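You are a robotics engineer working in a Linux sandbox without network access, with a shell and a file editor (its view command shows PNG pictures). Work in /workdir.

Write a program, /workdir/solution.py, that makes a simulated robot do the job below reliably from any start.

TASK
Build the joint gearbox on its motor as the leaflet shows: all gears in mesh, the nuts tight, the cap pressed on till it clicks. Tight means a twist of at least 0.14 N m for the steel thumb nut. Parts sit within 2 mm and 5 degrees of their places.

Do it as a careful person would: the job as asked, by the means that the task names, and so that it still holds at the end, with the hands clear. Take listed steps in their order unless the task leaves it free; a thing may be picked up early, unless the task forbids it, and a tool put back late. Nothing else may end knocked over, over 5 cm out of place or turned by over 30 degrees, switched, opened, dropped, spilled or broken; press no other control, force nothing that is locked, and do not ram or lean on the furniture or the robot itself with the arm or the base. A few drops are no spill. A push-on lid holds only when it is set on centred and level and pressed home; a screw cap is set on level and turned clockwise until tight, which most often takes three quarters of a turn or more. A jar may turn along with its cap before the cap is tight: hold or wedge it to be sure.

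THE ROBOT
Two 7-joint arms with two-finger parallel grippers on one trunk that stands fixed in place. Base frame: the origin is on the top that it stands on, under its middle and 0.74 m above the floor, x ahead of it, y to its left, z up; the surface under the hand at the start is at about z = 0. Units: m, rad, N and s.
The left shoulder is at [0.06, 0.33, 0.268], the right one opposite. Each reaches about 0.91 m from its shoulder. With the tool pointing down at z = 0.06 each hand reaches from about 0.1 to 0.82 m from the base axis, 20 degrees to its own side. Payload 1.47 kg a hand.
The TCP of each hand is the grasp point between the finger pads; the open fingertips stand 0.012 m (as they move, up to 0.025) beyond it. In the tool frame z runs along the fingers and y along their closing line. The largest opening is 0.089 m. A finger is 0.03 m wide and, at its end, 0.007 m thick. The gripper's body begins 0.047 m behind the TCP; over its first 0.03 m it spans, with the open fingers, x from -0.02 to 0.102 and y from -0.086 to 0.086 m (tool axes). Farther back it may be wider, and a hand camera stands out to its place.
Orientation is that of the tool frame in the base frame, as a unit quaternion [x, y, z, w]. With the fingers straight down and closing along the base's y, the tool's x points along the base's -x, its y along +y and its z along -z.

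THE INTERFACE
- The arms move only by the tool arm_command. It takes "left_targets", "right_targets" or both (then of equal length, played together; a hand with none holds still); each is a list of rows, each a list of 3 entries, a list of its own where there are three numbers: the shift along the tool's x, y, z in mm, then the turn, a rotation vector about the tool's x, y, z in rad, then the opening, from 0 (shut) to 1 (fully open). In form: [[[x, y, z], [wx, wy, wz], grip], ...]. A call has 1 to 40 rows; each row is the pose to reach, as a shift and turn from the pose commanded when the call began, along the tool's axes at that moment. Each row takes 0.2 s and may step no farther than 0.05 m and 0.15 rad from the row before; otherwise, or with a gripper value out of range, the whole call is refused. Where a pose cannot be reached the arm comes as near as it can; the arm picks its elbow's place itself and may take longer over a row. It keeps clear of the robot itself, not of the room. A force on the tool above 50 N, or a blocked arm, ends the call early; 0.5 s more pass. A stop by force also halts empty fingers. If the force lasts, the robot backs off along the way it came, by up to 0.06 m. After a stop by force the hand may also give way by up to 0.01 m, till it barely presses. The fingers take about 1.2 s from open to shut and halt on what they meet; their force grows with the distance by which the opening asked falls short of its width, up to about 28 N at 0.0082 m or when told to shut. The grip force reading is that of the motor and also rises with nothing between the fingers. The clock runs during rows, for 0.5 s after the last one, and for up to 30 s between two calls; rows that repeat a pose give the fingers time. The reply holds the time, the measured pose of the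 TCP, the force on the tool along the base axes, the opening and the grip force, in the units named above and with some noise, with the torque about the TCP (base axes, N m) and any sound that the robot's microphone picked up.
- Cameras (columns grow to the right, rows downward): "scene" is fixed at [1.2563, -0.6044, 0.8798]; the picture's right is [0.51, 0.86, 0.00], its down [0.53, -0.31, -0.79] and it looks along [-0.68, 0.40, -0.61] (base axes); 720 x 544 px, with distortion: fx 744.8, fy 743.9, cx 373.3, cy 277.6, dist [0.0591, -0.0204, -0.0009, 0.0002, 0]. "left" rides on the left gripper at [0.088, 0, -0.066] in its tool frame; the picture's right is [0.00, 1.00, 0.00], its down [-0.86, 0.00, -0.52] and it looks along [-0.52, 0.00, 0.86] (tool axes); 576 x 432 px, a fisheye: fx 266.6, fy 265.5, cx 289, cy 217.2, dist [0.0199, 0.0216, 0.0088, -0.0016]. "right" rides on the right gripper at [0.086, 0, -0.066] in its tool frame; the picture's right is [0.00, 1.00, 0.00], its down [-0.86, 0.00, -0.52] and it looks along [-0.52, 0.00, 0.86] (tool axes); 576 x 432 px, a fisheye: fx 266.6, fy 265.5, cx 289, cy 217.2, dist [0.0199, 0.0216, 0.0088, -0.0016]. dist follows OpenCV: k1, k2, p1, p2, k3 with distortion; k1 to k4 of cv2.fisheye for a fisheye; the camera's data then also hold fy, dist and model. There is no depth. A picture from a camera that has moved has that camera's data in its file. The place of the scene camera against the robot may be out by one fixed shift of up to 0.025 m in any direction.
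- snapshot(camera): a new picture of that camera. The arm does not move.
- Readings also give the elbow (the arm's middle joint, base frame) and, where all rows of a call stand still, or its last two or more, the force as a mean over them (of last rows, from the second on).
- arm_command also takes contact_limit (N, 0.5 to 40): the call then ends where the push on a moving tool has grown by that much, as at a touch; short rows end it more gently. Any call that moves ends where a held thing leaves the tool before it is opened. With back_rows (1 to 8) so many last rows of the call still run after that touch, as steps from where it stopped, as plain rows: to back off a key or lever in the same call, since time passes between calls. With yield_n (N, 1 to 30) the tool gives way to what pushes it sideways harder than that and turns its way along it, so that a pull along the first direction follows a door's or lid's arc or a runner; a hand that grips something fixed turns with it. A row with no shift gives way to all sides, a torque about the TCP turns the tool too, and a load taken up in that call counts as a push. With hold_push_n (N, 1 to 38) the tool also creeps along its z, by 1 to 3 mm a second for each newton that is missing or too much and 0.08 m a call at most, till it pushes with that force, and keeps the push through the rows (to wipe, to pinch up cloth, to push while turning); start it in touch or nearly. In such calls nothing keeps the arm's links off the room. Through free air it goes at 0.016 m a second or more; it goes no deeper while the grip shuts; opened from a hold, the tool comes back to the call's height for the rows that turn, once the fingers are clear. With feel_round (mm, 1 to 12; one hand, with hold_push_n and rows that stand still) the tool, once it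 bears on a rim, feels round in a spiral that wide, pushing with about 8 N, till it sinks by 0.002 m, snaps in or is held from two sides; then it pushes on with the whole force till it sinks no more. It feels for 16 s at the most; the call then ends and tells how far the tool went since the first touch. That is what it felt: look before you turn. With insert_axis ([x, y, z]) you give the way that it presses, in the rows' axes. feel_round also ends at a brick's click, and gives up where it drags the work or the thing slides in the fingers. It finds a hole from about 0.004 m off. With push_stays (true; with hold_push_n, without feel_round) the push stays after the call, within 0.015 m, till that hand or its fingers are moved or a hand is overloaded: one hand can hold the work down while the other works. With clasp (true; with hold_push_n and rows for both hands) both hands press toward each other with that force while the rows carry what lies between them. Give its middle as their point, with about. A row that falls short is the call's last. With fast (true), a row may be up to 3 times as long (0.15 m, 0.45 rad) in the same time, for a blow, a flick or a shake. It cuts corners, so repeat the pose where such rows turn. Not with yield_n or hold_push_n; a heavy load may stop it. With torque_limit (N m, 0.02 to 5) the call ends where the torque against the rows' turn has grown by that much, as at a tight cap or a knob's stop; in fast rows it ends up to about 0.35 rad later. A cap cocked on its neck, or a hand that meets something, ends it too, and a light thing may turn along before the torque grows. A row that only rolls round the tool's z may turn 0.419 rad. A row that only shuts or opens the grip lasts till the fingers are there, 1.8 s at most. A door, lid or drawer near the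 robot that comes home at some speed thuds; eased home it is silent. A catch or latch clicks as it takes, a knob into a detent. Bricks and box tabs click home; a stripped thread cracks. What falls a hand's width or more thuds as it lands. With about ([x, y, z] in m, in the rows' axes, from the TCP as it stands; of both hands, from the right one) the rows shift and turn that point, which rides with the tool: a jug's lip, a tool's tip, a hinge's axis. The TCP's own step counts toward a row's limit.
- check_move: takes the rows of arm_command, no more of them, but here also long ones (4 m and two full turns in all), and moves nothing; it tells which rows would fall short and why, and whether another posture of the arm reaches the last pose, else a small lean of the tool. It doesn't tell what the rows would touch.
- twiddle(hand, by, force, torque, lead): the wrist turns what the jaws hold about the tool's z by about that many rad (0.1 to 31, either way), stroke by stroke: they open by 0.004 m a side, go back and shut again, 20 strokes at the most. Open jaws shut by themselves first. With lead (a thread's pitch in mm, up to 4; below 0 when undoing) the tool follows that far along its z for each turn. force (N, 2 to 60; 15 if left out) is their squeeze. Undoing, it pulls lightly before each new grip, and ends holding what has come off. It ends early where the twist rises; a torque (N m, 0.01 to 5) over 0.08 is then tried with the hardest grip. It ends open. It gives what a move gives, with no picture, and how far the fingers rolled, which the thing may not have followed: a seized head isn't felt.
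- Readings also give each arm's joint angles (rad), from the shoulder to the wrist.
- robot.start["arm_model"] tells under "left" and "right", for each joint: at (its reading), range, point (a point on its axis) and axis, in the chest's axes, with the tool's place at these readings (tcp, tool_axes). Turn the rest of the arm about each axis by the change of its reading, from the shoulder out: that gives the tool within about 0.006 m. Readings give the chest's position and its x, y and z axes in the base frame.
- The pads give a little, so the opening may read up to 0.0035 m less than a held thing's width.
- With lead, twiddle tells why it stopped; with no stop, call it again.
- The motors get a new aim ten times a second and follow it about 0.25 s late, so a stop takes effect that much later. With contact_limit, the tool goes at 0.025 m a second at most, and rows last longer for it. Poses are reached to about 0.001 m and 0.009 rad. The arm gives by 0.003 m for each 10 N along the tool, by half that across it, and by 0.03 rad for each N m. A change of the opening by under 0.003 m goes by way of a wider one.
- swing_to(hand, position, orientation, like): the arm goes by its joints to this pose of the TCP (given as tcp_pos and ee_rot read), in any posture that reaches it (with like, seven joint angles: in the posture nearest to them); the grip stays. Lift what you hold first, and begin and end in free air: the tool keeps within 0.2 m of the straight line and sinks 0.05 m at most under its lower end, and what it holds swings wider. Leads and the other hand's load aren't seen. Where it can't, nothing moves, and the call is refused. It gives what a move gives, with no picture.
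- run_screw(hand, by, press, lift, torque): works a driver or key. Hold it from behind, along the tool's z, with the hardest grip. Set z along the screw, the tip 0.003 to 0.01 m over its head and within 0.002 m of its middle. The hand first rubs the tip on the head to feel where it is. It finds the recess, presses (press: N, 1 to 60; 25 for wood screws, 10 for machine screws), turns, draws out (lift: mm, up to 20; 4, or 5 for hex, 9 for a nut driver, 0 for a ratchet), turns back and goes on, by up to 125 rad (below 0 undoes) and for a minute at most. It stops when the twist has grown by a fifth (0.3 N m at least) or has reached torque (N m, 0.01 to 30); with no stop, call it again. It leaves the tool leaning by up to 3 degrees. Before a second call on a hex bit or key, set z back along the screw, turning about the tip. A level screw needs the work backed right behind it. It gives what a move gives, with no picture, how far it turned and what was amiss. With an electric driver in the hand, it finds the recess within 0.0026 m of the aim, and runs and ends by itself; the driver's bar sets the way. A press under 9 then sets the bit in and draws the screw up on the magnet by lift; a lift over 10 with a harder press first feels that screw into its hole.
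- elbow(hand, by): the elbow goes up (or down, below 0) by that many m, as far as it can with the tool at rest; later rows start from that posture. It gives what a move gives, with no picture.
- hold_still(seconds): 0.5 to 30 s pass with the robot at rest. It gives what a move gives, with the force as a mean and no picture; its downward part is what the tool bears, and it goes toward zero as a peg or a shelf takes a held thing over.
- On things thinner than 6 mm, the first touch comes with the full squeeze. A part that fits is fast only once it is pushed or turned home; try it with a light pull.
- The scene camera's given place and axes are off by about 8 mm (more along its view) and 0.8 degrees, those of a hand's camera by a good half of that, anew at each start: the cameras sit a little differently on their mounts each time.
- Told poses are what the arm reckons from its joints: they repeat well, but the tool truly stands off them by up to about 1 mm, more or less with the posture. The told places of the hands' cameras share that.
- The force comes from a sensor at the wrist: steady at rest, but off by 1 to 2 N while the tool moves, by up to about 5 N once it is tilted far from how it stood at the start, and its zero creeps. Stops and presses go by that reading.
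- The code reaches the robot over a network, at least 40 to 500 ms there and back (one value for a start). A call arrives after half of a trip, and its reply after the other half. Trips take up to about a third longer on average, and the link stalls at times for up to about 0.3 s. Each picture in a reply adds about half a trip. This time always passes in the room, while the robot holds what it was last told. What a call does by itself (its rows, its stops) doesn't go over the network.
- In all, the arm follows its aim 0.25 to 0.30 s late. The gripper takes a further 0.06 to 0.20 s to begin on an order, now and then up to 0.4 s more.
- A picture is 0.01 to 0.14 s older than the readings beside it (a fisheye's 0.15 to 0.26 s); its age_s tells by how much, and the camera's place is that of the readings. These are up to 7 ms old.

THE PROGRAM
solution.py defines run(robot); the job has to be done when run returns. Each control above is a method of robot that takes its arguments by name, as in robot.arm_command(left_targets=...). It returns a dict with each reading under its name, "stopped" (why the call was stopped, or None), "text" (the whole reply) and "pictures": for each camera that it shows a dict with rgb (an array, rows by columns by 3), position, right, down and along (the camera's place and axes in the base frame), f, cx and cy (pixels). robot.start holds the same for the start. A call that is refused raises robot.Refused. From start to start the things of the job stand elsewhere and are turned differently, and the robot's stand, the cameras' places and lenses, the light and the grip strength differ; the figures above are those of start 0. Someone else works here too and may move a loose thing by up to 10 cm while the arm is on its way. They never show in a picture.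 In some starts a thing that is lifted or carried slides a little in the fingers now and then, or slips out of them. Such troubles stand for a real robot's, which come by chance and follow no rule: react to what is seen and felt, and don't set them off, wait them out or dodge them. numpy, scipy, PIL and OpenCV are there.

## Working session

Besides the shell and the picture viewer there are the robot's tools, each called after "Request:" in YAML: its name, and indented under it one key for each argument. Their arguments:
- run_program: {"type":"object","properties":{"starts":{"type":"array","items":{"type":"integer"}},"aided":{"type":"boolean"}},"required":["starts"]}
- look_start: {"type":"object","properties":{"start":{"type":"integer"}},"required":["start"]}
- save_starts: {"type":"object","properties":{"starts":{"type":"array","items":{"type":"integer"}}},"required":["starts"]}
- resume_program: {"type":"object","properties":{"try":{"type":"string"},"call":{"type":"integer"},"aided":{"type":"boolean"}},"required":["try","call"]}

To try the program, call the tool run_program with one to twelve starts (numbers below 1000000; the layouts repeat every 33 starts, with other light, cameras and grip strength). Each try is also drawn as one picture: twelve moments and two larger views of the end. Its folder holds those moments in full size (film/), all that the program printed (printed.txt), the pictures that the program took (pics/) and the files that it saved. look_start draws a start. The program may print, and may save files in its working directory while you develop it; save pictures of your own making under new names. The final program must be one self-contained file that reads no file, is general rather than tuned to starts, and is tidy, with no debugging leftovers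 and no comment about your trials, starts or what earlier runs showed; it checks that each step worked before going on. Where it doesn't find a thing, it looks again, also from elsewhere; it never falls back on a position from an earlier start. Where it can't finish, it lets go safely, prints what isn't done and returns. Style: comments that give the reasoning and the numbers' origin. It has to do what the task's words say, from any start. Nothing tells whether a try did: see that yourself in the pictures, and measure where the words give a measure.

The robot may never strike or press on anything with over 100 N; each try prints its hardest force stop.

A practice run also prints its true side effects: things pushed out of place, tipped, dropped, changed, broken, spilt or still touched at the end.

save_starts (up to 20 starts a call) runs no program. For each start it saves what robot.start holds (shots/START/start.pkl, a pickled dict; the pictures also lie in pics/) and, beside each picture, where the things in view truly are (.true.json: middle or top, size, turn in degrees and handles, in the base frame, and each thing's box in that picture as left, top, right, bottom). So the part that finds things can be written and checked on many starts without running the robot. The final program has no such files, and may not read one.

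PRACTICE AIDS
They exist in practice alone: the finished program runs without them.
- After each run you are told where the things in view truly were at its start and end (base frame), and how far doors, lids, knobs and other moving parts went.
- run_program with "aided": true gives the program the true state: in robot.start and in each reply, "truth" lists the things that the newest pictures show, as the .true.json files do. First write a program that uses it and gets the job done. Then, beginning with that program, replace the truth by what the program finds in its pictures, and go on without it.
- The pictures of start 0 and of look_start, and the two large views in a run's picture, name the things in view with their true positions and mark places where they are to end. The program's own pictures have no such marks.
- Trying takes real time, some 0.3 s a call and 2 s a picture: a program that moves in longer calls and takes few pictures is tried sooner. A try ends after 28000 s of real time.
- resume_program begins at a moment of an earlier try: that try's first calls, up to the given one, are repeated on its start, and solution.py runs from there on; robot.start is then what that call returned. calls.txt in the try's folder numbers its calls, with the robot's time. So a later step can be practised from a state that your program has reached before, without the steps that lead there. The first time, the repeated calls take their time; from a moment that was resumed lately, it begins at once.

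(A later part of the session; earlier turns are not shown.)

```bash
cd /workdir && ls -la . src dev && cat dev/mk.sh && cat src/10_head.py src/20_camera.py
```

```text
.:
total 76
drwxr-xr-x  8 agent agent  4096 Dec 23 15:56 .
drwxr-xr-x 22 root  root   4096 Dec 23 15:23 ..
drwxr-xr-x  2 agent agent  4096 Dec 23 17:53 dev
drwxr-xr-x  2 agent agent  4096 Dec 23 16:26 pics
drwxr-xr-x 17 agent agent  4096 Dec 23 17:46 runs
drwxr-xr-x 39 agent agent  4096 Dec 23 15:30 shots
-rw-r--r--  1 agent agent 44173 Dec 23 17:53 solution.py
drwxr-xr-x  2 agent agent  4096 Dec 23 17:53 src
drwxr-xr-x  3 agent agent  4096 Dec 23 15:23 start0

dev:
total 168
drwxr-xr-x 2 agent agent  4096 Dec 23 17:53 .
drwxr-xr-x 8 agent agent  4096 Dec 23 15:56 ..
-rw-r--r-- 1 agent agent  1871 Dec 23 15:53 arm0.py
-rw-r--r-- 1 agent agent  1844 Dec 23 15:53 arm1.py
-rw-r--r-- 1 agent agent  2308 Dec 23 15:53 arm2.py
-rw-r--r-- 1 agent agent  2168 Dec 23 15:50 ba.py
-rw-r--r-- 1 agent agent  1898 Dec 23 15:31 base0.py
-rw-r--r-- 1 agent agent  1875 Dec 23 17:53 d0.py
-rw-r--r-- 1 agent agent  2258 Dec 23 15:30 layouts.py
-rw-r--r-- 1 agent agent  4588 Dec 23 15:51 lib0.py
-rw-r--r-- 1 agent agent  2764 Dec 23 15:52 meas.py
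-rwxr-xr-x 1 agent agent   156 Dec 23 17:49 mk.sh
-rw-r--r-- 1 agent agent   721 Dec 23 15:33 mont.py
-rw-r--r-- 1 agent agent 44173 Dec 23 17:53 sol.py
-rw-r--r-- 1 agent agent  2801 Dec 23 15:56 t1.py
-rw-r--r-- 1 agent agent  2338 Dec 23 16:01 t2.py
-rw-r--r-- 1 agent agent  1528 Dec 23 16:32 t3.py
-rw-r--r-- 1 agent agent  1080 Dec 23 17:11 t4.py
-rw-r--r-- 1 agent agent  1302 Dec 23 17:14 t5.py
-rw-r--r-- 1 agent agent  1388 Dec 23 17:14 t5h.py
-rw-r--r-- 1 agent agent  1860 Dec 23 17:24 t6.py
-rw-r--r-- 1 agent agent  1107 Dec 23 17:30 t7.py
-rw-r--r-- 1 agent agent   576 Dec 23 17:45 t8.py
-rw-r--r-- 1 agent agent   176 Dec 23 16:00 v1.py
-rw-r--r-- 1 agent agent   732 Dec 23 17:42 v3.py
-rw-r--r-- 1 agent agent   976 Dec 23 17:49 v4.py
-rw-r--r-- 1 agent agent  1469 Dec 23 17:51 v5.py
-rw-r--r-- 1 agent agent   941 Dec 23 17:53 v6.py
-rw-r--r-- 1 agent agent   264 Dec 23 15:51 x0.npy
-rw-r--r-- 1 agent agent  4181 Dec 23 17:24 xh.py

src:
total 64
drwxr-xr-x 2 agent agent  4096 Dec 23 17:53 .
drwxr-xr-x 8 agent agent  4096 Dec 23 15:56 ..
-rw-r--r-- 1 agent agent  5241 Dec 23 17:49 10_head.py
-rw-r--r-- 1 agent agent  6084 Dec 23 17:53 20_camera.py
-rw-r--r-- 1 agent agent 10308 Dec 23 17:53 30_arm.py
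-rw-r--r-- 1 agent agent 14090 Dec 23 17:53 40_hand.py
-rw-r--r-- 1 agent agent  8450 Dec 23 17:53 50_vision.py
#!/bin/bash
# mk.sh [extra dev files...]: builds solution.py from the sections
cd /workdir; cat src/[0-9]*.py "$@" > solution.py; cp solution.py dev/sol.py
"""Builds the joint gearbox on its motor in the leaflet's order: ring gear, three planets, sun,
carrier plate, three thumb nuts, shaft cap.

The hand cameras are calibrated on the motor itself. Each part is then found, measured from close
by, picked up, measured again in the fingers and lowered into place by feel. Free moves are planned
in joint space against a sphere model of the arms, since the robot does not keep clear of the room.
Units are m, rad and N; places are in the base frame, whose z = 0 is the table top.
"""
import itertools
from dataclasses import dataclass

import cv2
import numpy as np
from scipy import ndimage
from scipy.optimize import least_squares
from scipy.sparse.csgraph import dijkstra
from scipy.spatial.transform import Rotation

MM = 0.001
UP = np.array([0.0, 0.0, 1.0])
SIDES = ("left", "right")

# ---- The motor and the leaflet, measured in calibrated close-up pictures and by touch ----
STUD_CIRCLE = 33.75 * MM                # gears of module 2.5: 2.5 * (12 + 15) / 2
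RIM_OUTER, RIM_INNER = 66.2 * MM, 61.65 * MM
RIM_TOP, TRAY_FLOOR = 56.1 * MM, 52.0 * MM
PIN_RADIUS, SHOULDER = 5.0 * MM, 76.0 * MM          # the plain part of a stud, for the planet
THREAD_RADIUS, STUD_TOP = 3.0 * MM, 92.8 * MM
SHAFT_RADIUS, SHAFT_TOP = 4.0 * MM, 94.0 * MM
PLATE_HALF, PLATE_TOP = 70.0 * MM, 10.0 * MM        # the motor's square foot
LEAFLET_WIDTH, LEAFLET_RUN, LEAFLET_HEIGHT = 0.42, 0.175, 0.265     # a sheet that leans back
THIRD = 2 * np.pi / 3

# ---- The gripper, from its description and from touching the table at several openings ----
FULL_OPENING = 0.0888
FINGER_HALF_WIDTH, FINGER_THICKNESS = 15 * MM, 7 * MM
TIP_OPENINGS = np.array([0, 8.1, 21.9, 35.9, 52.9, 88.8]) * MM
TIP_LENGTHS = np.array([24.6, 25.2, 25.4, 24.9, 22.8, 12.5]) * MM   # fingertips beyond the TCP


@dataclass(frozen=True)
class Kind:
    """A kind of part, measured like the motor. Heights count from the part's foot."""
    name: str
    radius: float
    height: float
    repeats: int        # how often its shape repeats in one turn; 0 if it is round
    width: float        # between the pads that hold it
    tips: float         # how high the fingertips hold it
    home: float         # the height of its foot in the finished gearbox

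    @property
    def period(self):
        return 2 * np.pi / max(self.repeats, 1)


# Gears are held by the hub, just over the teeth; the ring by its wall, clear of the tray's rim;
# the carrier by one arm; a nut by its head; the cap above where the nuts will stand beside it.
RING = Kind("ring gear", 61 * MM, 17 * MM, 42, 11.6 * MM, 6.5 * MM, TRAY_FLOOR)
PLANET = Kind("planet gear", 20.8 * MM, 23 * MM, 15, 18.6 * MM, 14 * MM, TRAY_FLOOR)
SUN = Kind("sun gear", 17 * MM, 23 * MM, 12, 18.1 * MM, 14 * MM, TRAY_FLOOR)
CARRIER = Kind("carrier plate", 46 * MM, 6 * MM, 3, 20 * MM, 0.3 * MM, SHOULDER)
NUT = Kind("thumb nut", 10.5 * MM, 13 * MM, 0, 21 * MM, 5.5 * MM, SHOULDER + CARRIER.height)
CAP = Kind("shaft cap", 9 * MM, 22 * MM, 0, 17.8 * MM, 14 * MM, SHOULDER + CARRIER.height)
KINDS = (RING, PLANET, SUN, CARRIER, NUT, CAP)
BLOCK_HEIGHT = 14 * MM      # the carrier is laid out on a wooden block


@dataclass(eq=False)
class Part:
    kind: Kind
    place: np.ndarray       # the middle of its foot
    angle: float = 0.0      # toward a tooth, a gap of the ring or an arm of the carrier


@dataclass
class Motor:
    middle: np.ndarray      # on the table
    square: float = 0.0     # the turn of its square foot
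    stud: float = 0.0       # toward its first stud

    def seat(self, stud, z):
        """The place at height z on that stud, or on the shaft if `stud` is None."""
        return self.middle + UP * z + (0 if stud is None else STUD_CIRCLE * heading(self.stud + stud * THIRD))


class Trouble(Exception):
    """A step did not work out; the text says what was seen or felt."""


# ======================================= Geometry helpers =======================================

def unit(v):
    return v / np.maximum(np.linalg.norm(v, axis=-1, keepdims=True), 1e-12)


def heading(angle):
    """The level unit vector(s) at this angle from the x axis."""
    angle = np.asarray(angle, float)
    return np.stack([np.cos(angle), np.sin(angle), np.zeros_like(angle)], -1)


def bearing(v):
    return np.arctan2(v[..., 1], v[..., 0])


def wrap(angle, period=2 * np.pi):
    return (angle + period / 2) % period - period / 2


def turn(rotvec):
    return Rotation.from_rotvec(rotvec).as_matrix()


def rotvec(matrix):
    return Rotation.from_matrix(matrix).as_rotvec()


def at_height(p, z):
    return np.array([p[0], p[1], z])


def apart(a, b):
    """The level distance between places."""
    return np.linalg.norm(np.asarray(a)[..., :2] - np.asarray(b)[..., :2], axis=-1)


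def pointing_down(yaw, lean=0.0):
    """Tool axes with the camera looking toward `yaw`; a lean swings the fingertips that way too."""
    return turn(np.multiply.outer(yaw, UP)) @ np.diag([-1.0, 1.0, -1.0]) @ turn([0.0, -lean, 0.0])


def yaw_of(axes):
    """The inverse of `pointing_down`, read from the closing line, which stays level."""
    return bearing(axes[..., 1]) - np.pi / 2


def tip_length(opening):
    return float(np.interp(opening, TIP_OPENINGS, TIP_LENGTHS))


# ============================================= Pictures =============================================

class View:
    """A picture with its camera: turns places into pixels and pixels into rays."""

    def __init__(self, picture):
        self.rgb = picture["rgb"]
        self.place = np.array(picture["position"], float)
        self.axes = turn(rotvec(np.c_[picture["right"], picture["down"], picture["along"]]))
        self.focal = np.array([picture["f"], picture.get("fy", picture["f"])])
        self.centre = np.array([picture["cx"], picture["cy"]])
        self.fisheye = picture.get("model") == "fisheye"
        k = np.array(picture.get("dist", np.zeros(5)), float)
        self.lens = np.r_[(k if self.fisheye else k[[0, 1, 4]])[::-1], 1.0]     # p1, p2: under 1 px
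        self.told_axes, self.tcp = self.axes, None
        self.grid = np.dstack(np.meshgrid(*map(np.arange, self.rgb.shape[1::-1]))).astype(np.float32)
        off_axis = np.linalg.norm((self.grid - self.centre) / self.focal, axis=-1)
        self.known = off_axis < 1.08        # a fisheye's corners are black beyond that
        self.maps = None

    def mount(self, mount):
        """Puts a hand camera where `mount` has it: its offset from the TCP, then its small turn."""
        self.place = self.tcp + self.told_axes @ mount[:3]
        self.axes = self.told_axes @ turn(mount[3:])

    def pixels(self, points):
        local = (points - self.place) @ self.axes
        across = np.hypot(local[..., 0], local[..., 1]) + 1e-12
        slope = np.minimum(np.arctan2(across, local[..., 2]), 1.4 if self.fisheye else 0.85)
        slope = slope if self.fisheye else np.tan(slope)
        scale = slope * np.polyval(self.lens, slope ** 2) / across
        return local[..., :2] * scale[..., None] * self.focal + self.centre

    def rays(self, pixels):
        flat = (pixels - self.centre) / self.focal
        slope = bent = np.linalg.norm(flat, axis=-1, keepdims=True) + 1e-12
        for _ in range(8):
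            slope = bent / np.polyval(self.lens, slope ** 2)
        slope = slope if self.fisheye else np.arctan(slope)
        return np.concatenate([flat / bent * np.sin(slope), np.cos(slope)], -1) @ self.axes.T

    def on_level(self, pixels, z):
        """Where the pixels' rays come down to height z; far away for those that never do."""
        rays = self.rays(pixels)
        return self.place + rays * ((self.place[2] - z) / np.maximum(-rays[..., 2:], 1e-3))

    def sample(self, image, points):
        """The float image's values at the places; NaN outside the picture."""
        pixels = self.pixels(points)
        count = pixels.size // 2
        table = np.resize(pixels.astype(np.float32), (count // 1024 + 1, 1024, 2))  # remap limits a side
        values = cv2.remap(image, table, None, cv2.INTER_LINEAR, borderValue=(np.nan,) * 4)
        return values.reshape(-1, *image.shape[2:])[:count].reshape(pixels.shape[:-1] + image.shape[2:])

    def cover(self, corners):
        """The pixels that a convex solid covers. Its edges are walked, as a fisheye bends them."""
        shares = np.linspace(0, 1, 7)[:, None, None, None]
        pixels = self.pixels(corners + shares * (corners[:, None] - corners)).reshape(-1, 2)
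        mask = np.zeros(self.known.shape, np.uint8)
        return cv2.fillConvexPoly(mask, cv2.convexHull(pixels.round().astype(np.int32)), 1) > 0

    def hide_spheres(self, centres, radii):
        """Marks what lies behind these spheres as unknown. Every fourth pixel is fine enough."""
        offsets = centres - self.place
        distances = np.linalg.norm(offsets, axis=1)
        limits = np.sqrt(np.maximum(distances ** 2 - radii ** 2, 0))
        hidden = (self.rays(self.grid[2::4, 2::4]) @ offsets.T > limits).any(-1).astype(np.uint8)
        self.known &= cv2.resize(hidden, self.known.shape[::-1], interpolation=cv2.INTER_NEAREST) == 0

    def read_colours(self):
        """Makes maps from 0 to 1 of each kind's colour, NaN where the view is blocked.

        All colours are log ratios taken against the table's in the same picture, so that light and
        colour cast drop out. Against it (green over red, blue over green, brightness) the parts
        measure: ring (+.32, +.50), carrier (-1.3, -.20), sun (-.43, -.86), planet (-.24, -.10),
        anything grey (-.20, 0), cap (-.08, 0, -1.0)."""
        logs = np.log(cv2.GaussianBlur(self.rgb.astype(np.float32), (0, 0), 0.7) + 8)
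        colour = np.dstack([logs[..., 1] - logs[..., 0], logs[..., 2] - logs[..., 1], logs.mean(-1)])
        lit = colour[self.known & (colour[..., 2] > np.log(45))][::7]
        lit = lit[np.abs(lit[:, 1] - np.median(lit[:, 1])) < 0.15]
        table = np.percentile(lit[:, 0], 90)            # the table is the greenest large surface
        for _ in range(6):
            table = np.median(lit[np.abs(lit[:, 0] - table) < 0.06, 0])
        table = np.median(lit[np.abs(lit[:, 0] - table) < 0.06], 0)
        # Sheen and shadows vary over the table, so each pixel is compared with the table around it.
        plain = self.known & (np.abs(colour - table) < (0.1, 0.12, 0.9)).all(-1)
        blur = [cv2.GaussianBlur(image[::4, ::4].astype(np.float32), (0, 0), 9)
                for image in (colour * plain[..., None], plain)]
        around = (blur[0] + 0.01 * table) / (blur[1][..., None] + 0.01)
        green, blue, bright = np.moveaxis(colour - cv2.resize(around, self.known.shape[::-1]), -1, 0)

        def ramp(value, start, end):
            return np.clip((value - start) / (end - start), 0, 1)

        maps = {RING: ramp(blue, 0.1, 0.4), CARRIER: ramp(green, -0.55, -0.95), SUN: ramp(blue, -0.2, -0.6),
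                PLANET: ramp(green + blue, -0.05, -0.35), NUT: ramp(green, -0.03, -0.17),
                CAP: ramp(bright, -0.3, -0.9) * ramp(np.abs(blue), 0.3, 0.15) * ramp(green, -0.6, -0.4),
                "bright": bright}
        maps["thing"] = np.maximum(maps[NUT], maps[RING])
        self.maps = {key: np.where(self.known, image, np.nan).astype(np.float32) for key, image in maps.items()}
        return self
```

```bash
cd /workdir && cat src/30_arm.py src/40_hand.py
```

```text
# ================================== The arms and the room round them ==================================

# The left arm as capsules (link, end, end, radius), seen from its shoulder with all joints at zero;
# the right arm is its mirror image. Sizes were matched to the arms' outlines in scene pictures.
ARM_CAPSULES = [
    (0, (0, 0, -.268), (0, 0, -.268), .068), (0, (0, 0, -.22), (0, 0, -.10), .050),
    (1, (0, 0, -.06), (0, .01, 0), .050),
    (2, (0, -.075, 0), (0, -.07, .08), .048), (2, (0, -.04, .12), (0, 0, .15), .047),
    (3, (0, 0, .20), (.0525, -.025, .293), .045), (3, (.0525, .02, .293), (.0525, .02, .293), .045),
    (4, (.0525, .075, .293), (-.025, .07, .37), .046), (4, (-.025, .035, .40), (-.025, 0, .43), .045),
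    (5, (-.025, 0, .48), (-.025, .055, .58), .042), (5, (-.025, .055, .635), (-.025, .055, .635), .040),
    (6, (-.025, -.005, .635), (-.101, 0, .635), .043), (6, (-.101, 0, .68), (-.101, 0, .72), .040)]
# The hand in tool axes: flange, body, motor box, camera stalk, camera, knuckles.
HAND_CAPSULES = [
    ((0, 0, -.15), (0, 0, -.12), .040), ((0, -.02, -.085), (0, .02, -.085), .036),
    ((-.042, 0, -.105), (-.042, 0, -.085), .024), ((.05, 0, -.105), (.07, 0, -.087), .012),
    ((.088, 0, -.07), (.088, 0, -.07), .022), ((0, -.045, -.06), (0, .045, -.06), .020)]
# The pole between the arms, in the base frame: foot, bracket, tube, head.
POLE_CAPSULES = [
    ((0, 0, 0), (0, 0, .035), .048), ((-.06, 0, .10), (.035, 0, .10), .028),
    ((0, 0, .10), (-.19, 0, .80), .022), ((-.17, -.05, .85), (-.17, .05, .85), .070)]


def spheres_along(a, b, radius):
    """Rows of (x, y, z, radius) that fill a capsule."""
    count = 1 + int(np.ceil(np.linalg.norm(np.subtract(b, a)) / radius))
    return np.c_[np.linspace(a, b, count), np.full(count, radius)]


def finger_spheres(opening):
    """Both fingers in tool axes: small spheres round the blades, larger ones for their links."""
    half, tip, r = opening / 2, tip_length(opening), FINGER_THICKNESS / 2
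    edge = FINGER_HALF_WIDTH - r
    rows = [(x, half + r, tip - back, r) for x in (-edge, 0, edge) for back in (r, 0.012)]
    rows += [(x, half + 0.007, tip - back, 0.008) for x in (-0.008, 0.008) for back in (0.026, 0.041)]
    rows += [(0, half + 0.016, tip - 0.052, 0.016), (0, half / 2 + 0.042, tip - 0.072, 0.019)]
    rows = np.array(rows)
    return np.r_[rows, rows * [1, -1, 1, 1]]


def finger_boxes(opening):
    """Corners (tool axes) of boxes round what a hand's camera sees of it: blades, their thick
    roots, the links and the body. Matched to its pictures."""
    half, tip = opening / 2, tip_length(opening)
    boxes = [((-.016, .016), (half - .0008, half + .0075), (tip - .05, tip + .001)),
             ((-.016, .016), (half, half + .013), (tip - .05, tip - .012)),
             ((-.016, .017), (half - .002, half + .023), (tip - .09, tip - .031)),
             ((-.016, .017), (half, .075), (-.07, tip - .046)), ((-.02, .03), (0, .075), (-.08, -.036))]
    corners = [np.array(list(itertools.product(*box))) for box in boxes]
    return corners + [box * [1, -1, 1] for box in corners]


class Arm:
    """Kinematics and shape of one arm. The methods take many postures at once, one to a row."""

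    def __init__(self, side, start):
        model, chest = start["arm_model"][side], np.array(start["chest position"])
        points, axes = np.array(model["point"]) + chest, unit(np.array(model["axis"]))
        tcp, tool = np.array(model["tcp"]) + chest, np.array(model["tool_axes"]).T
        for j in reversed(range(7)):        # undo each joint's reading: this gives the zero posture
            back = turn(-model["at"][j] * axes[j])
            points[j + 1:] = (points[j + 1:] - points[j]) @ back.T + points[j]
            axes[j + 1:] = axes[j + 1:] @ back.T
            tcp, tool = back @ (tcp - points[j]) + points[j], back @ tool
        self.points, self.axes, self.zero_tcp, self.zero_tool = points, axes, tcp, turn(rotvec(tool))
        self.shoulder, self.limits = points[0], np.array(model["range"])
        mirror = [1, 1 if side == "left" else -1, 1, 1]
        self.body = [(link, spheres_along(a, b, r) * mirror + np.r_[self.shoulder, 0])
                     for link, a, b, r in ARM_CAPSULES]
        self.hand = np.vstack([spheres_along(*capsule) for capsule in HAND_CAPSULES])

    def links(self, q):
        """How each of the eight links is turned and shifted from the zero posture."""
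        turns, shifts = [np.tile(np.eye(3), (len(q), 1, 1))], [np.zeros((len(q), 3))]
        for j, (point, axis) in enumerate(zip(self.points, self.axes)):
            joint = turn(q[:, j:j + 1] * axis)
            shifts.append(shifts[-1] + np.einsum("nij,nj->ni", turns[-1], point - joint @ point))
            turns.append(turns[-1] @ joint)
        return turns, shifts

    def tool(self, q):
        turns, shifts = self.links(np.atleast_2d(q))
        return turns[7] @ self.zero_tcp + shifts[7], turns[7] @ self.zero_tool

    def spheres(self, q, opening, load=None):
        """Centres, radii and link numbers of the arm's spheres; 8 marks fingers and `load`."""
        turns, shifts = self.links(np.atleast_2d(q))
        ends = finger_spheres(opening) if load is None else np.r_[finger_spheres(opening), load]
        groups = self.body + [(link, np.c_[s[:, :3] @ self.zero_tool.T + self.zero_tcp, s[:, 3]])
                              for link, s in ((7, self.hand), (8, ends))]
        centres = [s[:, :3] @ turns[min(link, 7)].transpose(0, 2, 1) + shifts[min(link, 7)][:, None]
                   for link, s in groups]
        return (np.concatenate(centres, 1), np.concatenate([s[:, 3] for _, s in groups]),
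                np.concatenate([np.full(len(s), link) for link, s in groups]))

    def guess(self, places, swivel):
        """Elbow-up postures that face the places, to start `solve` from."""
        q = np.tile([0.0, 0.4, 0.0, 1.9, 0.0, 0.9, 0.0], (len(places), 1))
        q[:, 0] = bearing(places - self.shoulder) * self.axes[0, 2] - 0.8 * swivel
        q[:, 2] = swivel
        return q

    def solve(self, places, axes, seed):
        """Postures for the tool poses, and which are valid. Joint 3 stays as in the seed: that
        fixes the elbow, the arm's one spare freedom."""
        q, free = np.array(seed, float), [0, 1, 3, 4, 5, 6]
        for _ in range(30):
            turns, shifts = self.links(q)
            tcp, tool = turns[7] @ self.zero_tcp + shifts[7], turns[7] @ self.zero_tool
            roll = np.einsum("nji,njk->nik", tool, axes)       # joint 7 alone takes up the roll
            q[:, 6] += self.axes[6, 2] * np.arctan2(roll[:, 1, 0] - roll[:, 0, 1], roll[:, 0, 0] + roll[:, 1, 1])
            miss = np.c_[places - tcp, 0.3 * np.cross(tool[:, :, 2], axes[:, :, 2])]
            if np.abs(miss).max() < 2e-5:
                break
            spin = np.stack([turns[j] @ self.axes[j] for j in free], -1)
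            lever = np.stack([tcp - turns[j] @ self.points[j] - shifts[j] for j in free], -1)
            jacobian = np.concatenate([np.cross(spin, lever, axis=1), 0.3 * spin], 1)
            across = jacobian.transpose(0, 2, 1)
            step = np.linalg.solve(across @ jacobian + 2e-4 * np.eye(6), across @ miss[..., None])[..., 0]
            q[:, free] += step / np.maximum(1, np.abs(step).max(1, keepdims=True) / 0.5)
        q[:, 0::2] = wrap(q[:, 0::2])
        inside = ((q > self.limits[:, 0] + 0.12) & (q < self.limits[:, 1] - 0.12)).all(1)
        bent = q[:, 3] > 0.60       # the elbow is straight at 0.40; near there it can't follow a line
        return q, (np.abs(miss).max(1) < 5e-4) & inside & bent


class Room:
    """What the arms must stay clear of."""

    def __init__(self):
        self.motor = None       # a Motor
        self.leaflet = None     # (middle of its lower edge, level direction in which it leans)
        self.wall = None        # (level direction toward it, its distance from the origin)
        self.doubt = 0.0        # how far these three may be off
        self.parts = []         # what lies loose on the table

    def distance(self, points):
        """From each point to the nearest of wall, leaflet, motor and pole."""
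        z = points[..., 2]
        foot, back = self.leaflet
        along, behind = (points - foot) @ np.cross(UP, back), (points - foot) @ back
        face = (z * LEAFLET_RUN - behind * LEAFLET_HEIGHT) / np.hypot(LEAFLET_RUN, LEAFLET_HEIGHT)
        profile = np.max([face, z - LEAFLET_HEIGHT, -behind, behind - LEAFLET_RUN - 0.02], 0)
        square = np.abs((points - self.motor.middle) @ turn(UP * self.motor.square))[..., :2].max(-1)
        radial = apart(points, self.motor.middle)
        gaps = [self.wall[1] - points @ self.wall[0],
                outside(profile, np.abs(along) - LEAFLET_WIDTH / 2),
                outside(square - PLATE_HALF, z - PLATE_TOP),
                outside(radial - RIM_OUTER, z - TRAY_FLOOR - RING.height),
                outside(radial - CARRIER.radius, z - NUT.home - NUT.height)]
        pole = [capsule_distance(points, *capsule) for capsule in POLE_CAPSULES]
        return np.minimum(np.min(gaps, 0) - self.doubt, np.min(pole, 0))

    def part_distance(self, points, but=None):
        """From each point to the nearest loose part, each taken as a drum."""
        gaps = [outside(apart(points, part.place) - part.kind.radius,
                        points[..., 2] - part.place[2] - part.kind.height)
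                for part in self.parts if part is not but]
        return np.min(gaps + [np.ones(points.shape[:-1])], 0)


def outside(a, b):
    """Distance to a solid bounded in two crossed directions, from the distances beyond each bound."""
    return np.hypot(np.maximum(a, 0), np.maximum(b, 0)) + np.minimum(np.maximum(a, b), 0)


def capsule_distance(points, a, b, radius):
    offset, span = points - a, np.subtract(b, a)
    share = np.clip(offset @ span / (span @ span), 0, 1)
    return np.linalg.norm(offset - share[..., None] * span, axis=-1) - radius


def sphere_distance(points, centres, radii):
    """From each point to the nearest of these spheres."""
    squares = ((points ** 2).sum(-1)[..., None] + (centres ** 2).sum(-1)[..., None, :]
               - 2 * points @ np.swapaxes(centres, -1, -2))
    return (np.sqrt(np.maximum(squares, 0)) - radii).min(-1)
# ============================================== Moving ==============================================

# Clearances for the arm's links, the hand and the fingers: on the way, and when working on a part.
TRAVEL_MARGINS, WORK_MARGINS = (0.02, 0.02, 0.02), (0.015, 0.006, 0.002)
JOINT_WEIGHTS = np.array([1.0, 1.0, 0.8, 0.8, 0.4, 0.4, 0.15])      # roughly what each joint sweeps
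SWIVELS = (0.0, 0.6, -0.6, 1.2, -1.2)                               # values to try for joint 3


class Hand:
    """One arm with its gripper and camera."""

    def __init__(self, robot, side, room):
        self.robot, self.side, self.room, self.arm = robot, side, room, Arm(side, robot.start)
        self.other = None
        self.read(robot.start)
        self.aim, self.jaws = (self.place, self.axes), self.width   # what was last commanded
        self.held = None        # a Part, its place in tool axes and its angle from the tool's yaw
        self.motor = None       # the motor as this arm's own reckoning has it
        self.sounds = ""
        view = View(robot.start["pictures"][side])
        self.mount = np.r_[(view.place - self.place) @ view.axes, np.zeros(3)]

    # ---- Readings ----

    def read(self, reply):
        self.place = np.array(reply[self.side + "_tcp_pos"])
        self.axes = Rotation.from_quat(reply[self.side + "_ee_rot"]).as_matrix()
        self.q = np.array(reply[self.side + "_joint angles"])
        self.width = reply[self.side + "_grip_width"]

    def call(self, control, **arguments):
        try:
            reply = control(**arguments)
        except self.robot.Refused as refusal:
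            raise Trouble(f"the robot refused a move: {refusal}") from refusal
        self.read(reply)
        self.sounds += str(reply.get("heard", ""))
        return reply

    def shape(self, q=None, opening=None):
        """The spheres of the arm and of what it holds."""
        load = None
        if self.held is not None:
            kind, middle = self.held.kind, self.held.place - UP * self.held.kind.height / 2
            size = max(kind.height / 2, 0.012)
            load = np.c_[middle + max(kind.radius - size, 0) * heading(np.arange(8) * np.pi / 4), [size] * 8]
        return self.arm.spheres(self.q if q is None else q, self.width if opening is None else opening, load)

    def view(self, picture, own=True):
        """A picture of this hand's camera (or of the scene's), with the robot masked out of it."""
        view = View(picture)
        centres, radii, links = (np.concatenate([a[0] if a.ndim > 1 else a for a in pair])
                                 for pair in zip(self.shape(), self.other.shape()))
        keep = np.ones(len(radii), bool)
        if own:
            view.tcp = self.place
            view.mount(self.mount)
            keep[:len(self.shape()[1])] = self.shape()[2] < 6
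            for corners in finger_boxes(self.width):
                view.known &= ~view.cover(self.place + corners @ self.axes.T)
        pole = np.vstack([spheres_along(*capsule) for capsule in POLE_CAPSULES])
        view.hide_spheres(np.r_[centres[keep], pole[:, :3]], np.r_[radii[keep], pole[:, 3]] + 0.008)
        return view.read_colours()

    def look(self):
        """A fisheye's picture is up to 0.26 s old, so the arm rests before it."""
        self.call(self.robot.hold_still, seconds=0.5)
        return self.view(self.robot.snapshot(camera=self.side)["pictures"][self.side])

    # ---- Straight moves ----

    def rows(self, place, axes, step, rest):
        """Rows along a line from the commanded pose; 0.14 rad is just under a row's limit."""
        shift, spin = (place - self.aim[0]) @ self.aim[1], rotvec(self.aim[1].T @ axes)
        count = np.ceil(max(1, np.linalg.norm(shift) / step, np.linalg.norm(spin) / 0.14))
        count = int(min(count, 40 - rest))
        shares = np.minimum(np.arange(1, count + rest + 1) / count, 1)
        grip = float(np.clip(self.jaws / FULL_OPENING, 0, 1))
        return {self.side + "_targets": [[(shift * s / MM).tolist(), (spin * s).tolist(), grip] for s in shares]}

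    def move(self, place=None, axes=None, step=0.025, rest=0, **options):
        """One call along a line. Returns why it stopped early, or ""."""
        place = self.aim[0] if place is None else place
        axes = self.aim[1] if axes is None else axes
        reply = self.call(self.robot.arm_command, **self.rows(place, axes, step, rest), **options)
        stopped = reply["stopped"] or ""
        # Stops, pushes and short rows move the commanded pose; the measured one then stands for it.
        self.aim = (place, axes) if not stopped and self.is_at(place, axes) else (self.place, self.axes)
        if self.held is not None and self.jaws == 0 and self.width < self.held.kind.width / 2:
            name, self.held = self.held.kind.name, None
            raise Trouble(f"the {name} slipped out of the fingers")
        return stopped

    def is_at(self, place, axes):
        """Within what the arm is said to reach: about 1 mm and 0.009 rad."""
        return np.linalg.norm(self.place - place) < 1.6 * MM and np.linalg.norm(rotvec(self.axes.T @ axes)) < 0.014

    def go(self, place, axes=None, **options):
        """Moves along a line and makes sure that the hand arrives."""
        axes = self.aim[1] if axes is None else axes
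        for _ in range(3):
            stopped = self.move(place, axes, **options)
            if self.is_at(place, axes):
                return
            if stopped:
                break
        raise Trouble(f"the {self.side} hand stopped {np.linalg.norm(self.place - place) / MM:.0f} mm short")

    def can_go(self, place, axes):
        return "fall short" not in self.robot.check_move(**self.rows(place, axes, 0.025, 0))["text"]

    def grip(self, opening):
        self.jaws = opening
        self.move(rest=1)

    # ---- Planned moves ----

    def slack(self, q, opening=None, work=False, but=None):
        """For each posture and sphere, the clearance beyond its margin. On the way the table counts
        as high as the tallest part, for any that nobody has seen; at work only the known ones do."""
        centres, radii, links = self.shape(q, opening)
        moving, outer, inner = links >= 2, links >= 6, links <= 2
        gaps = self.room.distance(centres)
        if work:
            floor = np.where(links == 8, np.inf, centres[..., 2])
            gaps = np.min([gaps, floor, self.room.part_distance(centres, but)], 0)
        else:
            gaps = np.minimum(gaps, centres[..., 2] - PLANET.height)
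        theirs, their_radii, their_links = self.other.shape()
        fixed = their_links <= 1
        gaps = np.minimum(gaps, sphere_distance(centres, theirs[0, fixed], their_radii[fixed]))
        gaps[:, outer] = np.minimum(gaps[:, outer], sphere_distance(centres[:, outer], centres[:, inner], radii[inner]))
        margins = np.array(WORK_MARGINS if work else TRAVEL_MARGINS)[np.clip(links - 6, 0, 2)]
        return (gaps - radii - margins)[:, moving]

    def reach(self, places, axes, rise=0.0, opening=None, but=None, extra=0.0, clear=None):
        """The best of several tool poses, as (cost, index, posture `rise` above it), or None. The
        hand must be free to come straight down from there, to `clear` over the pose if given."""
        best = None
        for swivels in (SWIVELS[:1], SWIVELS[1:]):
            index = np.tile(np.arange(len(places)), len(swivels))
            seed = self.arm.guess(places[index], np.repeat(swivels, len(places)))
            upper, good = self.arm.solve(places[index] + UP * rise, axes[index], seed)
            index, upper = index[good], upper[good]
            if len(index):
                lower, good = self.arm.solve(places[index], axes[index], upper)
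                good &= np.abs(lower - upper).max(1) < 1.0
                checked = lower if clear is None else lower + (upper - lower) * clear / rise
                slack = np.minimum(self.slack(checked, opening, True, but).min(1), self.slack(upper, opening, True).min(1))
                cost = (np.broadcast_to(extra, len(places))[index] + np.abs(upper[:, 2])
                        + 0.5 * np.linalg.norm((upper - self.q) * JOINT_WEIGHTS, axis=1)
                        + 40 * np.maximum(0.015 - slack, 0) + np.maximum(np.abs(upper[:, 6]) - 2.5, 0))
                cost[~good | (slack < 0)] = np.inf
                if np.isfinite(cost.min()):
                    best = (cost.min(), index[cost.argmin()], upper[cost.argmin()])
                    break
        return best

    def folded(self):
        """Postures with the hand high and near its own shoulder, all round its front half."""
        grid = np.array(list(itertools.product(np.radians(np.arange(-120, 121, 15)), (0.28, 0.42), (0.34, 0.44))))
        places = self.arm.shoulder * [1, 1, 0] + heading(grid[:, 0]) * grid[:, 1:2] + UP * grid[:, 2:]
        q, good = self.arm.solve(places, pointing_down(grid[:, 0] + np.pi), self.arm.guess(places, 0.0))
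        return q[good]

    def detours(self, ends):
        """Postures to pass through: the ends raised or with the elbow swung, and the folded ones."""
        found = [self.folded()]
        for q, far in (ends, ends[::-1]):
            place, axes = self.arm.tool(q)
            grid = np.array(list(itertools.product((0.0, 0.03, 0.07, 0.13, 0.22), (0.0, 0.5, 1.0))))
            seed = np.tile(q, (len(grid), 1))
            seed[:, 0], seed[:, 2] = q[0] + 0.8 * grid[:, 1] * q[2], q[2] * (1 - grid[:, 1])
            raised, good = self.arm.solve(place + UP * grid[:, :1], np.repeat(axes, len(grid), 0), seed)
            found += [raised[good], np.c_[raised[good, :6], np.full(good.sum(), far[6])]]
        return np.unique(np.vstack(found).round(2), axis=0)

    def route(self, goal, mind_other):
        """A chain of postures from here to `goal`, with free straight joint moves between them."""
        theirs, their_radii, _ = self.other.shape()

        def slack(q):
            result = self.slack(q)
            if mind_other:
                centres, radii, links = self.shape(q)
                result = np.minimum(result, (sphere_distance(centres, theirs[0], their_radii) - radii - 0.03)[:, links >= 2])
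            return result

        # Where an end is already tight, each sphere must only come no nearer than it is there.
        ends = np.array([self.q, goal])
        least = np.minimum(slack(ends).min(0) - 0.002, 0)
        if (slack(between(*ends)) >= least).all():
            return ends
        nodes = self.detours(ends)
        nodes = np.vstack([ends, nodes[(slack(nodes) >= least).all(1)]])
        cost = 0.3 + np.linalg.norm((nodes[:, None] - nodes) * JOINT_WEIGHTS, axis=-1)
        free = set()
        for _ in range(300):
            lengths, before = dijkstra(cost, indices=1, return_predecessors=True)
            if np.isinf(lengths[0]):
                break
            chain = [0]
            while chain[-1] != 1:
                chain.append(before[chain[-1]])
            for a, b in zip(chain, chain[1:]):
                if (a, b) not in free and not (slack(between(nodes[a], nodes[b])) >= least).all():
                    cost[a, b] = cost[b, a] = np.inf
                    break
                free.add((a, b))
            else:
                return nodes[chain]
        raise Trouble(f"no free way was found for the {self.side} arm")

    def follow(self, chain):
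        """Swings along the chain in pieces short enough that the robot takes them as they are."""
        for a, b in zip(chain, chain[1:]):
            pieces = int(np.ceil(max(np.abs(b - a)[:4].max() / 0.9, 0.01)))
            for q in np.linspace(a, b, pieces + 1)[1:]:
                (place,), (axes,) = self.arm.tool(q)
                reply = self.call(self.robot.swing_to, hand=self.side, position=place.tolist(),
                                  orientation=Rotation.from_matrix(axes).as_quat().tolist(), like=q.tolist())
                self.aim = (place, axes) if self.is_at(place, axes) else (self.place, self.axes)
                if self.held is not None and self.width < self.held.kind.width / 2:
                    name, self.held = self.held.kind.name, None
                    raise Trouble(f"the {name} slipped out of the fingers")
                if reply["stopped"] or np.linalg.norm(self.place - place) > 0.01:
                    raise Trouble(f"the {self.side} arm did not finish a swing: {reply['stopped']}")

    def travel(self, goal):
        """Goes to a posture, after the other arm has made way if it must."""
        chain = self.route(goal, mind_other=False)
        swept = np.vstack([between(a, b)[::3] for a, b in zip(chain, chain[1:])] + [goal])
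        centres, radii, links = self.shape(swept)
        keep = (links >= 3) & (radii > 0.015)
        self.other.make_way(centres[:, keep].reshape(-1, 3), np.tile(radii[keep], len(swept)))
        self.follow(self.route(goal, mind_other=True))

    def make_way(self, centres, radii):
        """Folds the arm away from these spheres. The robot steers an elbow off the other arm from
        about 0.1 m on, which would spoil the planned postures."""
        options = np.vstack([self.q, self.folded()])
        mine, my_radii, links = self.shape(options)
        gaps = np.array([(sphere_distance(m[links >= 3], centres, radii) - my_radii[links >= 3]).min() for m in mine])
        if gaps[0] > 0.1:
            return
        worth = np.minimum(gaps, 0.25) - 0.02 * np.linalg.norm((options - self.q) * JOINT_WEIGHTS, axis=1)
        worth[1:][self.slack(options[1:]).min(1) < 0] = -np.inf
        for best in np.argsort(-worth)[:5]:
            if worth[best] < worth[0] + 0.02:
                return
            try:
                chain = self.route(options[best], mind_other=True)
            except Trouble:
                continue
            return self.follow(chain)


def between(a, b):
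    """Postures along a straight joint move, so close that no sphere jumps more than about 25 mm."""
    return np.linspace(a, b, 2 + int(np.linalg.norm((b - a) * JOINT_WEIGHTS) / 0.03))
```

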